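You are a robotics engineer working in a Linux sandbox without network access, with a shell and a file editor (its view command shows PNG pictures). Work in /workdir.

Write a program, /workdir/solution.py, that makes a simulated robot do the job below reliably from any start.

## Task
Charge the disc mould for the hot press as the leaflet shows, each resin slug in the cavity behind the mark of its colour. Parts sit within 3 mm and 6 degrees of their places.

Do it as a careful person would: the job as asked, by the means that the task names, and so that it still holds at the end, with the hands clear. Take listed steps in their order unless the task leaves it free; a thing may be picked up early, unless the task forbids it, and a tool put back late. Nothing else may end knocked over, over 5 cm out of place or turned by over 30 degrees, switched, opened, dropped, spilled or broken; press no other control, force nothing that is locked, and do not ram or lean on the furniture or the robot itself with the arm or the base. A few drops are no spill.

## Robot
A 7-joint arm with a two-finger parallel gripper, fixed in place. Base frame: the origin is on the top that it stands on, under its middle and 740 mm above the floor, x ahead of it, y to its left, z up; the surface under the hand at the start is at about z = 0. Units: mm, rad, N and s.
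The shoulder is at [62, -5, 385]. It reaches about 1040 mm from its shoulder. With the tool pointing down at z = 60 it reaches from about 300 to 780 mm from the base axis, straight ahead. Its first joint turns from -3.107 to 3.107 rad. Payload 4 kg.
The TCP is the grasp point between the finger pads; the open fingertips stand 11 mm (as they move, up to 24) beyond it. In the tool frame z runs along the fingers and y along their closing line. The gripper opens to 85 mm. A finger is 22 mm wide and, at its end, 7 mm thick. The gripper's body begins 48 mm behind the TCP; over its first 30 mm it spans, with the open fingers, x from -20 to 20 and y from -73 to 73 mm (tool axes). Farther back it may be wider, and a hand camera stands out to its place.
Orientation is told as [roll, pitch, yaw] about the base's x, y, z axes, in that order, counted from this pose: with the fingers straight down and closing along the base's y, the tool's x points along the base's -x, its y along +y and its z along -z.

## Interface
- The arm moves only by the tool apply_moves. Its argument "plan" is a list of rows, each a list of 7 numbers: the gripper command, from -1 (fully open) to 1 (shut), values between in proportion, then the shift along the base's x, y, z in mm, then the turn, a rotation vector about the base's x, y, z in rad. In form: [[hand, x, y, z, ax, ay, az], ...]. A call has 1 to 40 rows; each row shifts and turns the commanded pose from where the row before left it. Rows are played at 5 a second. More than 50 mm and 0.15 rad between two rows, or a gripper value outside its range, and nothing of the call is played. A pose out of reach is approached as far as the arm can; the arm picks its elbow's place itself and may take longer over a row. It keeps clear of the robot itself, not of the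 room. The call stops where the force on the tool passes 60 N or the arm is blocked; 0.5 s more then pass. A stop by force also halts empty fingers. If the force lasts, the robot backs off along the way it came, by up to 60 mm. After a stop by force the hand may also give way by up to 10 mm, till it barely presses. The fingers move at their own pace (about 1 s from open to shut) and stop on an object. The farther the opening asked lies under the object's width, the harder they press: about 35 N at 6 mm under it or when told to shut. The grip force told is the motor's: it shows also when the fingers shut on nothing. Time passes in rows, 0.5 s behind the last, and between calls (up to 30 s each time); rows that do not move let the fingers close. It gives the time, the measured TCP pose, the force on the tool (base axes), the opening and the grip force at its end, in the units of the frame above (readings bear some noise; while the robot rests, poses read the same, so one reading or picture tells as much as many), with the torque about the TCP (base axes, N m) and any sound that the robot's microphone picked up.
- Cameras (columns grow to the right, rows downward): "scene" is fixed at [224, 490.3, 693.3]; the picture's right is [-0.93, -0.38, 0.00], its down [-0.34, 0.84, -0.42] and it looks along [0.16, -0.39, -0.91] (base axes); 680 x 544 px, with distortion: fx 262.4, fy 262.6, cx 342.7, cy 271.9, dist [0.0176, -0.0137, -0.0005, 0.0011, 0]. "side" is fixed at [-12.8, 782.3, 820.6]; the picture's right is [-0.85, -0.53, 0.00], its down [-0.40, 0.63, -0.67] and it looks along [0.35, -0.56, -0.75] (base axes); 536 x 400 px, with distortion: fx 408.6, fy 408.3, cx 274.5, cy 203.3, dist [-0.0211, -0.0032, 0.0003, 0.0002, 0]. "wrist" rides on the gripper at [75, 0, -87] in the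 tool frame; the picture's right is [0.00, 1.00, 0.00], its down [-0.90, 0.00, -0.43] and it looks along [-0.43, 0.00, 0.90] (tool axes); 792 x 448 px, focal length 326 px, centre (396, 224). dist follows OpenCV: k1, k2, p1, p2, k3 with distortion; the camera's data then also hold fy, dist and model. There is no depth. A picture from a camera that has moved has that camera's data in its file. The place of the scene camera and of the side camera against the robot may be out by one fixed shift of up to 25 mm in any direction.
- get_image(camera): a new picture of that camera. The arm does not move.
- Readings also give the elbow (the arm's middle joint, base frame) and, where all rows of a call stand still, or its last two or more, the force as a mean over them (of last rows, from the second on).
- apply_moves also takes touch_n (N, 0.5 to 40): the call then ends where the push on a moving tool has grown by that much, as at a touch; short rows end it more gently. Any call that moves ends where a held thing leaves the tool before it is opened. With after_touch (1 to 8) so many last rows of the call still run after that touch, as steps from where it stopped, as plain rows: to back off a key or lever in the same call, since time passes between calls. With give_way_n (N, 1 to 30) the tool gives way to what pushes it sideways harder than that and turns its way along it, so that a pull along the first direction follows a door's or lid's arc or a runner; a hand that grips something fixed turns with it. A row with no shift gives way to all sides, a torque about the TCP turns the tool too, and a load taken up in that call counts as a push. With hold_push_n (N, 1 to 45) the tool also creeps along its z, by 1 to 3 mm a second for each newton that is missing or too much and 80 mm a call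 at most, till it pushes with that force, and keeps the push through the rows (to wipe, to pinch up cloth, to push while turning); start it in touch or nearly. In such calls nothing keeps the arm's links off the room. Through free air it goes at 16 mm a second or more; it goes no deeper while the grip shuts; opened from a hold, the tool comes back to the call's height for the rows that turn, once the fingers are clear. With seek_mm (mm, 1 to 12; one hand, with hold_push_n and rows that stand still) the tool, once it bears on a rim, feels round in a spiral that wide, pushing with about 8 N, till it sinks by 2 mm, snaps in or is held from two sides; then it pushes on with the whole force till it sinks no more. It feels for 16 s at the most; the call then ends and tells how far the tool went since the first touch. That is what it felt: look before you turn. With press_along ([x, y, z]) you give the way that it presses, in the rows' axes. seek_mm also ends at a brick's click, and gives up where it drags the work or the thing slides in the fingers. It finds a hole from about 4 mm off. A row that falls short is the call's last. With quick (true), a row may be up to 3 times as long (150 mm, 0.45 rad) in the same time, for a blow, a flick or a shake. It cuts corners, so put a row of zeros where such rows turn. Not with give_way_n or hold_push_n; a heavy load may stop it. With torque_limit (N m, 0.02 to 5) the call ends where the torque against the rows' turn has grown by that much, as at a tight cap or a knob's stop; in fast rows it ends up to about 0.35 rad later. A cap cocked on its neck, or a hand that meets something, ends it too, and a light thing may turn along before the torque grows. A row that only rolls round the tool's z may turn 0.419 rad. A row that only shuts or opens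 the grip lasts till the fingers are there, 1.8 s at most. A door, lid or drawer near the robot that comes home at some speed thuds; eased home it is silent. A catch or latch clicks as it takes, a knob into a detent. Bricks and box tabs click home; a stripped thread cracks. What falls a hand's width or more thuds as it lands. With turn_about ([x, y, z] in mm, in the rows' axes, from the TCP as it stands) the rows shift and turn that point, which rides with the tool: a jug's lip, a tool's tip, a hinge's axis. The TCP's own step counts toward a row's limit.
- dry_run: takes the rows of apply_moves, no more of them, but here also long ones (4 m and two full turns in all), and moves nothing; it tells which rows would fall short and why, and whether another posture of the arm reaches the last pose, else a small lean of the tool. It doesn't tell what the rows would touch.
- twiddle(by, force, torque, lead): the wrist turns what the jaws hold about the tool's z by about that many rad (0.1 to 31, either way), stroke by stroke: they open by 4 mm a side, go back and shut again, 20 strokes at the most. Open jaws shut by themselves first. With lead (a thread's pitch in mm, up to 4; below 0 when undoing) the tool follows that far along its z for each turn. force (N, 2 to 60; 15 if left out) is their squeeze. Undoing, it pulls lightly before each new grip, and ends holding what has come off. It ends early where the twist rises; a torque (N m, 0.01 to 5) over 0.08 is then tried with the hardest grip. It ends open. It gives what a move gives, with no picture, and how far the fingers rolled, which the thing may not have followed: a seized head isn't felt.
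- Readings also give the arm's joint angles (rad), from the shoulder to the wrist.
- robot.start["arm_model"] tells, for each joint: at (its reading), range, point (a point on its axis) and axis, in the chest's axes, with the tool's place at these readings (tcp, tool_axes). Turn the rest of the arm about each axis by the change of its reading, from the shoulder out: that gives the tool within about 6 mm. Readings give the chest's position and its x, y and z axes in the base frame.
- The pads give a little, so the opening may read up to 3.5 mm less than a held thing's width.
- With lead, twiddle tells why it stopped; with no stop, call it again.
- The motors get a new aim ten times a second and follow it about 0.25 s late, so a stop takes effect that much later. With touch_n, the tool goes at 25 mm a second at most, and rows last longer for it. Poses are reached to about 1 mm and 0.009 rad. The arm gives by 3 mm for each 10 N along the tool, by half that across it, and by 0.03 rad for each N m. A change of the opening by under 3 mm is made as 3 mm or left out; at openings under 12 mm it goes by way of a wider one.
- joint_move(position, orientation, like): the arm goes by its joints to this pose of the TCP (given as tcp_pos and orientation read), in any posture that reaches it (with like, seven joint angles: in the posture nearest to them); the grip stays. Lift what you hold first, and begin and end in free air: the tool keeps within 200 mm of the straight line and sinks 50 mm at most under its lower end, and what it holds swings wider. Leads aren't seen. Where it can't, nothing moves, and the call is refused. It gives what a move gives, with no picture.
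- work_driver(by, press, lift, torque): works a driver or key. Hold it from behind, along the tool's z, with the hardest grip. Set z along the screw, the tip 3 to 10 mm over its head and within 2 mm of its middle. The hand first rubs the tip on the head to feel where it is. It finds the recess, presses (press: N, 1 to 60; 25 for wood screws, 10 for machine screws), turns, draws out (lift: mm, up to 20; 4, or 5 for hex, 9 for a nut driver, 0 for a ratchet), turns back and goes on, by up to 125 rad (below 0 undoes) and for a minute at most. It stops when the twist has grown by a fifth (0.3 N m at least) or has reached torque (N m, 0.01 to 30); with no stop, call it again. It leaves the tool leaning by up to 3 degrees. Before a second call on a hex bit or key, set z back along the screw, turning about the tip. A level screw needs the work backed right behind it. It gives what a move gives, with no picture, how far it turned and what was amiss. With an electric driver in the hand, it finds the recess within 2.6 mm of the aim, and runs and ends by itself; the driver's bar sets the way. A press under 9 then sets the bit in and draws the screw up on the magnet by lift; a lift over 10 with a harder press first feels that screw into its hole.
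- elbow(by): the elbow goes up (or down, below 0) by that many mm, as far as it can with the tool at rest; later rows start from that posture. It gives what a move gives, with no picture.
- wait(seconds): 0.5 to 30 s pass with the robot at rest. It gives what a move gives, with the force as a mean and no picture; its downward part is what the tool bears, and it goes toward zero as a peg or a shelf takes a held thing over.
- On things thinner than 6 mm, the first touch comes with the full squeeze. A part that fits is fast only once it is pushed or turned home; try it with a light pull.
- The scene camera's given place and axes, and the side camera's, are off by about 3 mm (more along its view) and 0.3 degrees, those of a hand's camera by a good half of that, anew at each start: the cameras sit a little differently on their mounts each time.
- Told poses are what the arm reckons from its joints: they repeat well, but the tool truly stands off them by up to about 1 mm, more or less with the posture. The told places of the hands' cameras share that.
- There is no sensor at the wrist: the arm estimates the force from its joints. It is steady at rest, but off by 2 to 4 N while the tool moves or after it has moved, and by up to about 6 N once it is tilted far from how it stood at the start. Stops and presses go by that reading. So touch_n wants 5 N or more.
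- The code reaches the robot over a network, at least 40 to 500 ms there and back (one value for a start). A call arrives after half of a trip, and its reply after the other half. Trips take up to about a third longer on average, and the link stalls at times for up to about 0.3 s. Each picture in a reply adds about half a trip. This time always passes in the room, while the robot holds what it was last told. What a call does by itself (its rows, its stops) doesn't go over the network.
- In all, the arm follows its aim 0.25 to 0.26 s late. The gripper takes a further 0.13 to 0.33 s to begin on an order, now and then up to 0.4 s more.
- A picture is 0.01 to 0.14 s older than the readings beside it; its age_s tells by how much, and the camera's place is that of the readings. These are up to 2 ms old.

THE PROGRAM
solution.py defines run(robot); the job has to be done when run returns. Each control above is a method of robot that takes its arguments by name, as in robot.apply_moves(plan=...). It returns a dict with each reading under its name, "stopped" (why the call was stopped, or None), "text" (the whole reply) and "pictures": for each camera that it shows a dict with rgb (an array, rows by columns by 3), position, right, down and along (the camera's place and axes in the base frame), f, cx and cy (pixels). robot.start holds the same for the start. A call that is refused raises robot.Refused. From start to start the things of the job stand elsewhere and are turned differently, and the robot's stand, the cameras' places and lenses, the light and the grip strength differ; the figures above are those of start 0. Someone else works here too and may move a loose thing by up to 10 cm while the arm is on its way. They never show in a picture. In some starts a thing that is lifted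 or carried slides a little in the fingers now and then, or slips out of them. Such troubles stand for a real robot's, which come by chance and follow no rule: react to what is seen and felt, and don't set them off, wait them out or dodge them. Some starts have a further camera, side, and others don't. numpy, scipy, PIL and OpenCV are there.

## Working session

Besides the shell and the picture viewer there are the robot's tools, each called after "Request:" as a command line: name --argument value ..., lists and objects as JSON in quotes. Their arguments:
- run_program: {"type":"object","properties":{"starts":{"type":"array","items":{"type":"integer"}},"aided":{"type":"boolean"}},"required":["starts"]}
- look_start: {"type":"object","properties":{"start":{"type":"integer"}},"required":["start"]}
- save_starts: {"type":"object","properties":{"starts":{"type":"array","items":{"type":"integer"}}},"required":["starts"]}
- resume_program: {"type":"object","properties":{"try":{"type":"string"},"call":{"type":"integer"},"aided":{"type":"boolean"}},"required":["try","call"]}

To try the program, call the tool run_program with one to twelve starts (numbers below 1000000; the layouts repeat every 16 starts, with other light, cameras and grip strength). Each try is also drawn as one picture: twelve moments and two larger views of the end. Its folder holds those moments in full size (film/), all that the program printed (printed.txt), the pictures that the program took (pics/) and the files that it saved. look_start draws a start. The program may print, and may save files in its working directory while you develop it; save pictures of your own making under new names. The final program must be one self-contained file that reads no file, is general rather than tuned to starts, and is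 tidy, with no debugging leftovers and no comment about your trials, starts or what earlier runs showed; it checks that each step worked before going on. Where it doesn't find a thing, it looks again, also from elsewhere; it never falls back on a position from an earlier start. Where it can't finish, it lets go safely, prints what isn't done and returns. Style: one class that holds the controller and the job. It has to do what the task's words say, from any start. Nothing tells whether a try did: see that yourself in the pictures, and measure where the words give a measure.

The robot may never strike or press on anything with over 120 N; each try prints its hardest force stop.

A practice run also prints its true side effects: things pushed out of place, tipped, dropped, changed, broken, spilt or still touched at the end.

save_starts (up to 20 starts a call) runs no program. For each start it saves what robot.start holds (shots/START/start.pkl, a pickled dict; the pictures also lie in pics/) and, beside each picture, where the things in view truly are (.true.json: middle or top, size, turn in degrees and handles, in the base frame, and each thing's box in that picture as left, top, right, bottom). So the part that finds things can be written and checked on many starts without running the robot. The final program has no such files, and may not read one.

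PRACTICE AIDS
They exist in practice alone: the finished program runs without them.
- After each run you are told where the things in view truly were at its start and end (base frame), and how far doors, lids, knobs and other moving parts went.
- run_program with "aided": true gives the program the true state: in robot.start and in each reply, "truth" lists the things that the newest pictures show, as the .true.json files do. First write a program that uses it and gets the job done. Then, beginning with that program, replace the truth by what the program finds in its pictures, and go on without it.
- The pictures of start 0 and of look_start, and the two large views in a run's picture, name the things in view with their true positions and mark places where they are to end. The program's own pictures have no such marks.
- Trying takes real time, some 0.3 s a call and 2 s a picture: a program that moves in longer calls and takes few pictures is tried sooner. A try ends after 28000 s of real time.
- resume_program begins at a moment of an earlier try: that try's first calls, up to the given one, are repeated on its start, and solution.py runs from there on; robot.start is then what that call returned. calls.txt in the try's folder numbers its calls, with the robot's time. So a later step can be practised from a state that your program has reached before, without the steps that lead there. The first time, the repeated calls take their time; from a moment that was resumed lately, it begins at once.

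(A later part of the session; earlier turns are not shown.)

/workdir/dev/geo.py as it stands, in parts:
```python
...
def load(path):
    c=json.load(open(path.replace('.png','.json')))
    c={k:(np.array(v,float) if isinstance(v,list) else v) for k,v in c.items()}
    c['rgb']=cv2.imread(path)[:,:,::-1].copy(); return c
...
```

View /tmp/a.png

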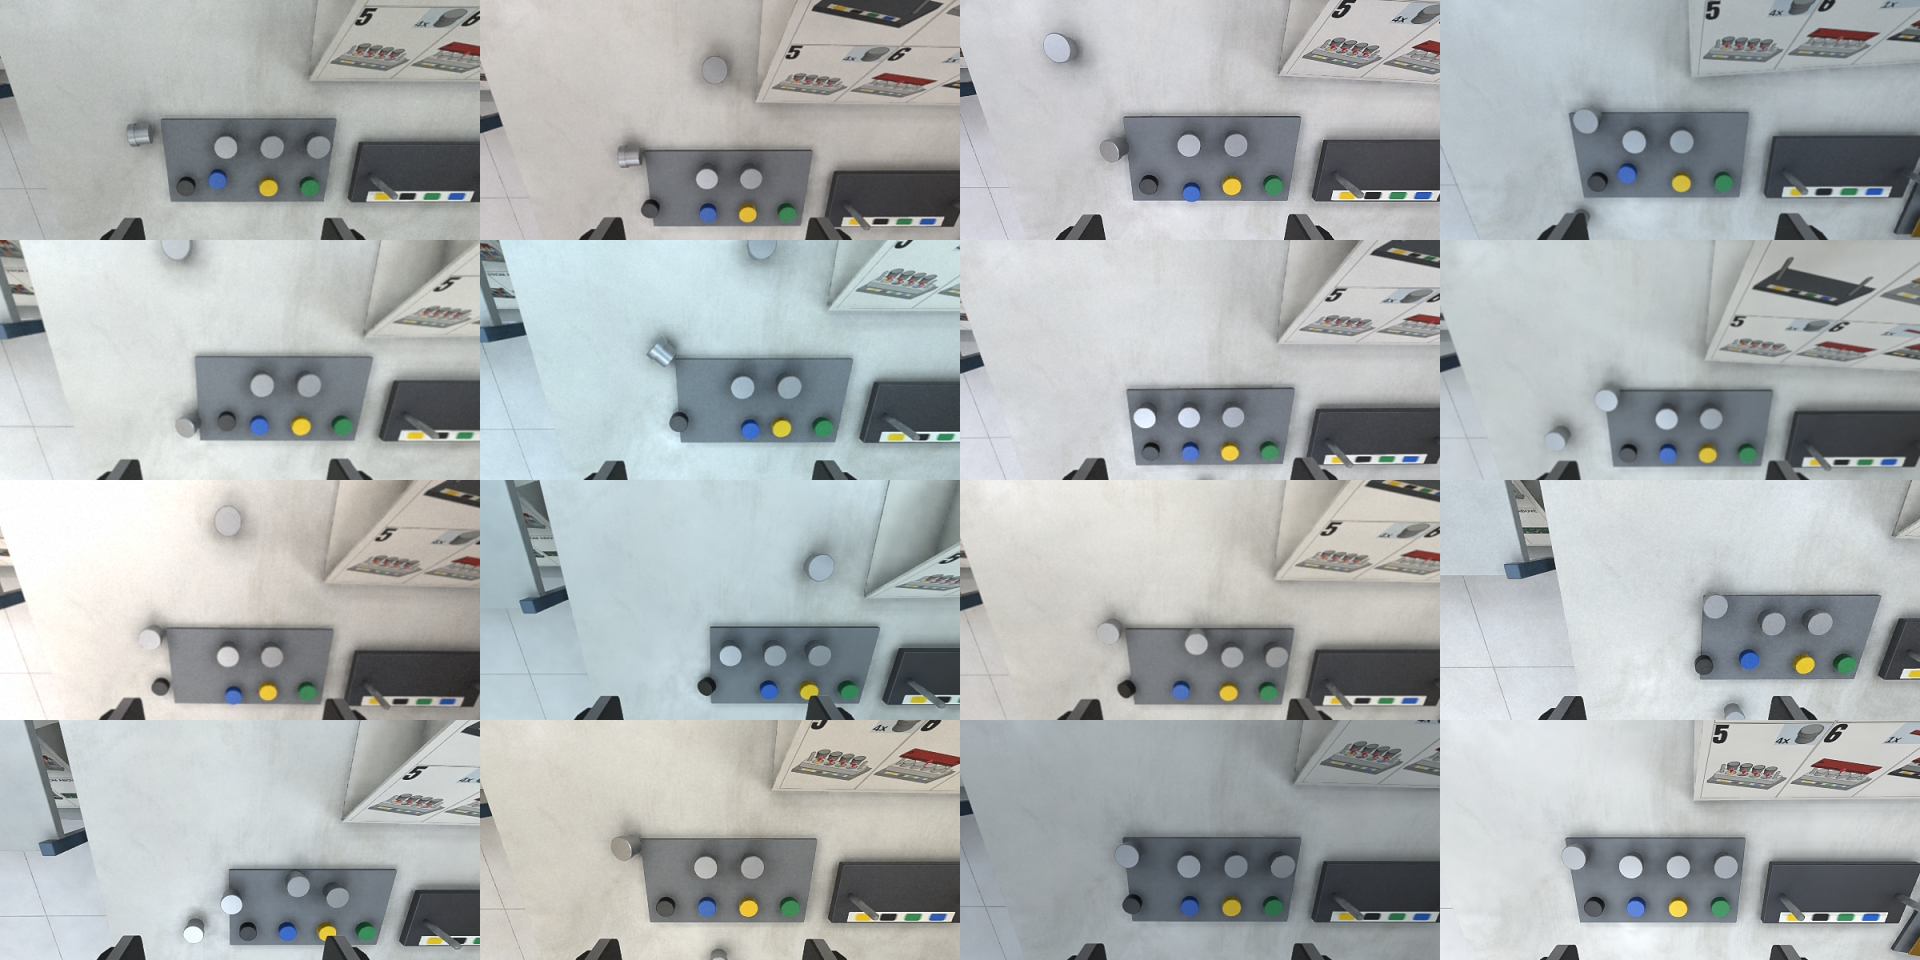

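View /tmp/b.png

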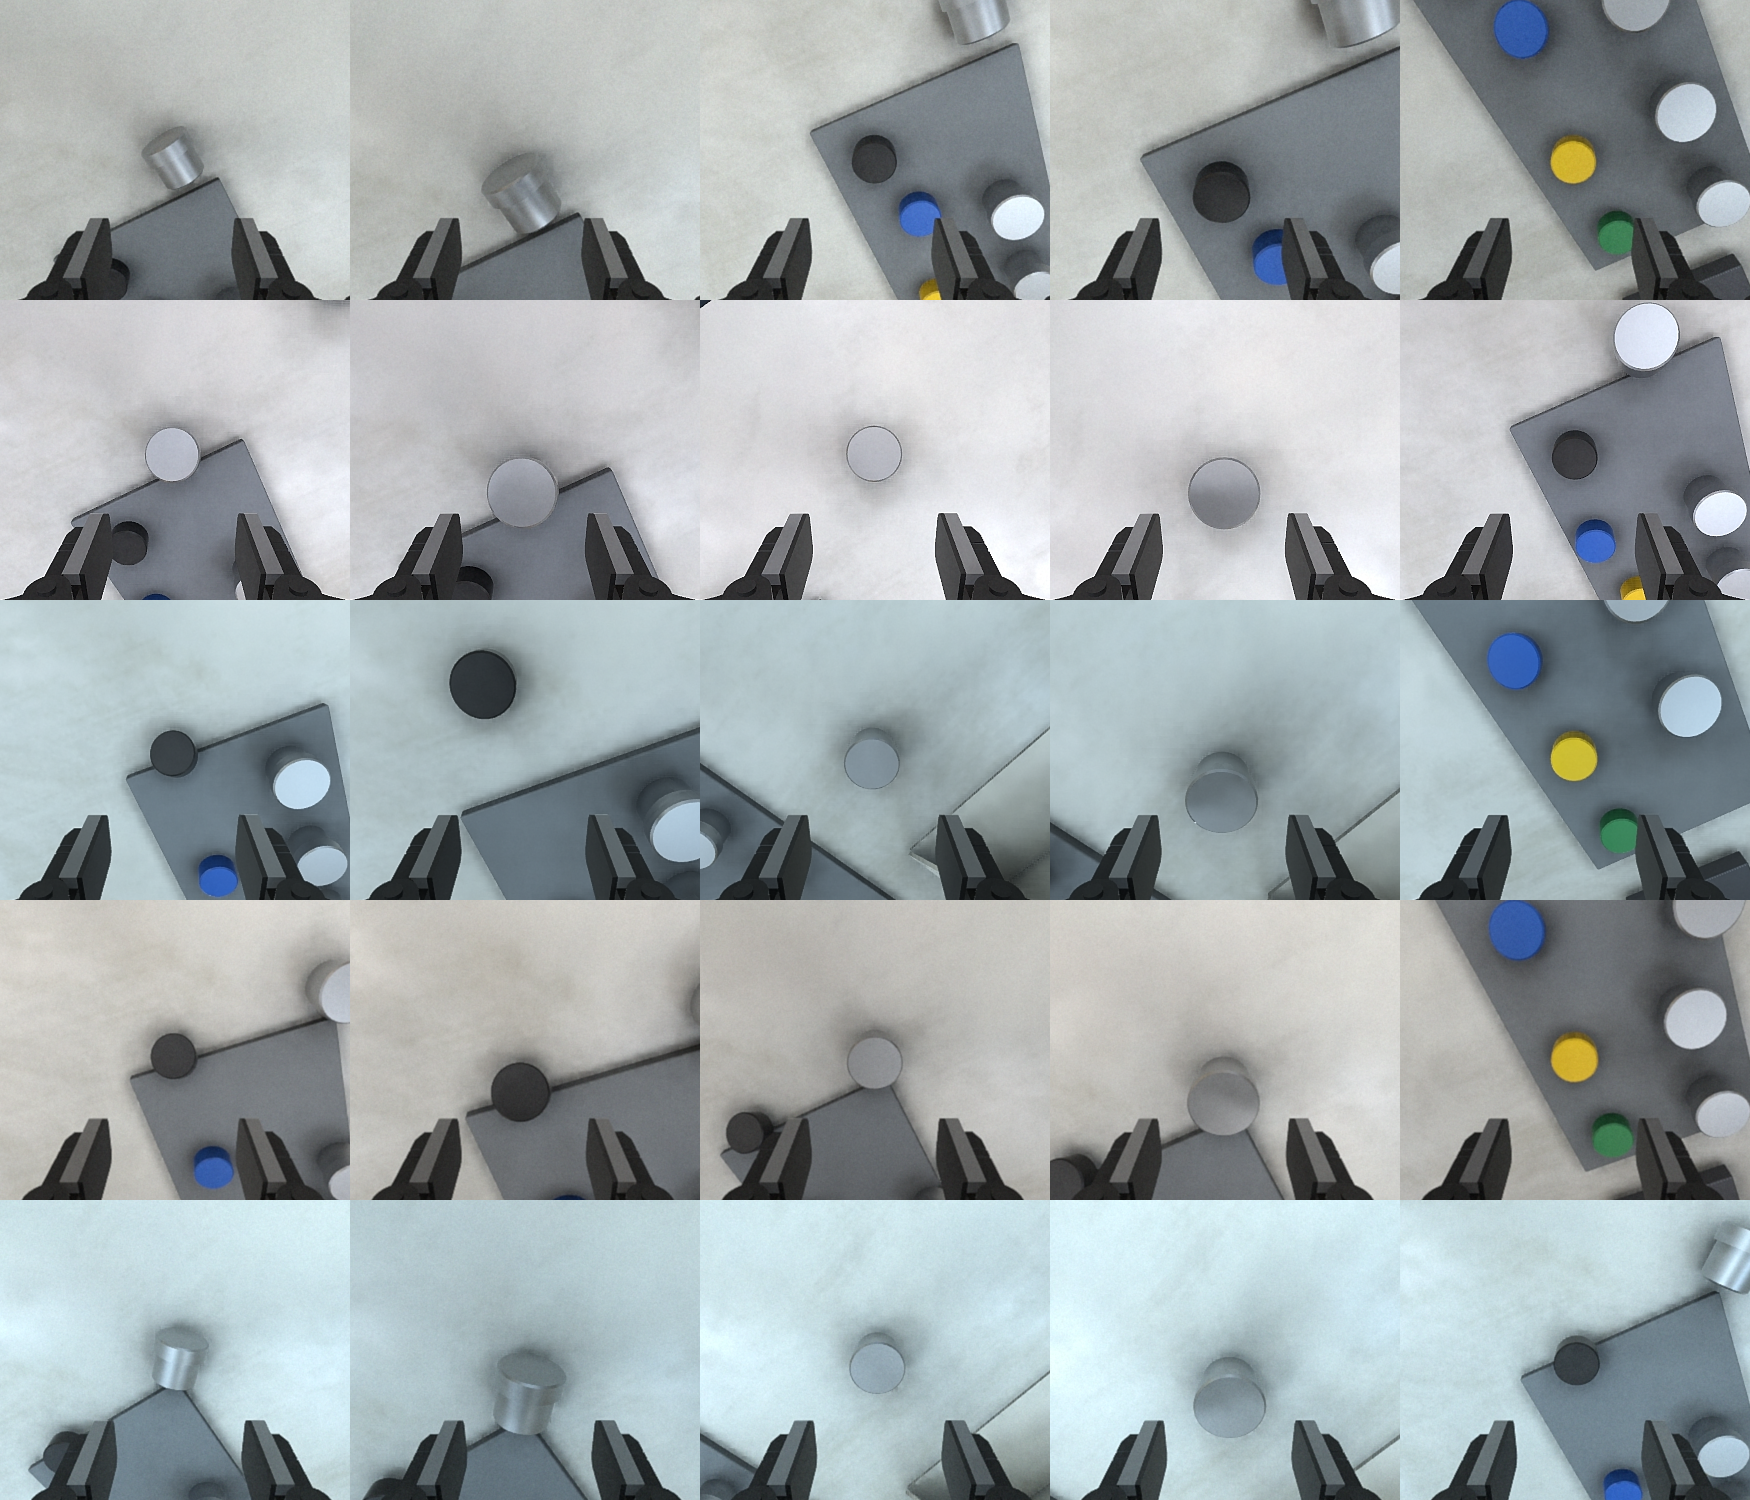

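```bash
cd /workdir; ls runs/003_start0/pics | head -60 | tr '\n' ' '; python - <<'E'
import cv2,numpy as np,glob,pickle
f=[glob.glob(f'/workdir/runs/003_start0/pics/{n}_wrist.png')[0] for n in ('017','019','021')]
ims=[cv2.imread(x) for x in f]
cv2.imwrite('/tmp/a.png',np.vstack([cv2.resize(i[:330],None,fx=2,fy=2,interpolation=cv2.INTER_CUBIC) for i in ims]))
d=pickle.load(open('/workdir/data/16.pkl','rb'))
print(d['start']['arm_model']); print(d['views'][0]['pic']['position'],d['views'][0]['pic']['right'],d['views'][0]['tcp'],d['views'][0]['ori'])
E
```

```text
000_scene.json 000_scene.png 000_side.json 000_side.png 000_wrist.json 000_wrist.png 002_wrist.json 002_wrist.png 005_wrist.json 005_wrist.png 007_wrist.json 007_wrist.png 010_wrist.json 010_wrist.png 012_wrist.json 012_wrist.png 014_wrist.json 014_wrist.png 017_wrist.json 017_wrist.png 019_wrist.json 019_wrist.png 021_wrist.json 021_wrist.png 025_wrist.json 025_wrist.png 028_wrist.json 028_wrist.png 030_wrist.json 030_wrist.png {'at': [0.85731, 0.52604, -0.11065, 1.49697, 0.06178, 1.12207, 2.16124], 'range': [[-3.05433, 3.05433], [-2.19911, 2.19911], [-3.05433, 3.05433], [0.03491, 2.53073], [-3.05433, 3.05433], [-2.04204, 2.04204], [-3.05433, 3.05433]], 'point': [[60.0, 0.0, -128.3], [64.1, -3.5, 0.0], [138.0, 72.2, 182.0], [202.0, 155.8, 364.3], [301.4, 315.4, 274.2], [354.4, 394.8, 228.2], [354.3, 394.8, 60.7]], 'axis': [[0.0, 0.0, 1.0], [-0.7561, 0.6544, 0.0], [-0.3286, -0.3797, -0.8648], [-0.814, 0.5782, 0.0555], [-0.5019, -0.7482, 0.4339], [-0.8305, 0.557, -0.0001], [-0.0001, 0.0001, 1.0]], 'slides': [False, False, False, False, False, False, False], 'tcp': [354.3, 394.8, -81.3], 'tool_axes': [[-1.0, 0.0003, -0.0001], [0.0003, 1.0, -0.0001], [0.0001, -0.0001, -1.0]]}
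[475.2 150.5 427.7] [ 0.0046 -1.      0.0025] [400.0, 149.6, 339.9] [0.002, 0.002, -3.138]
```

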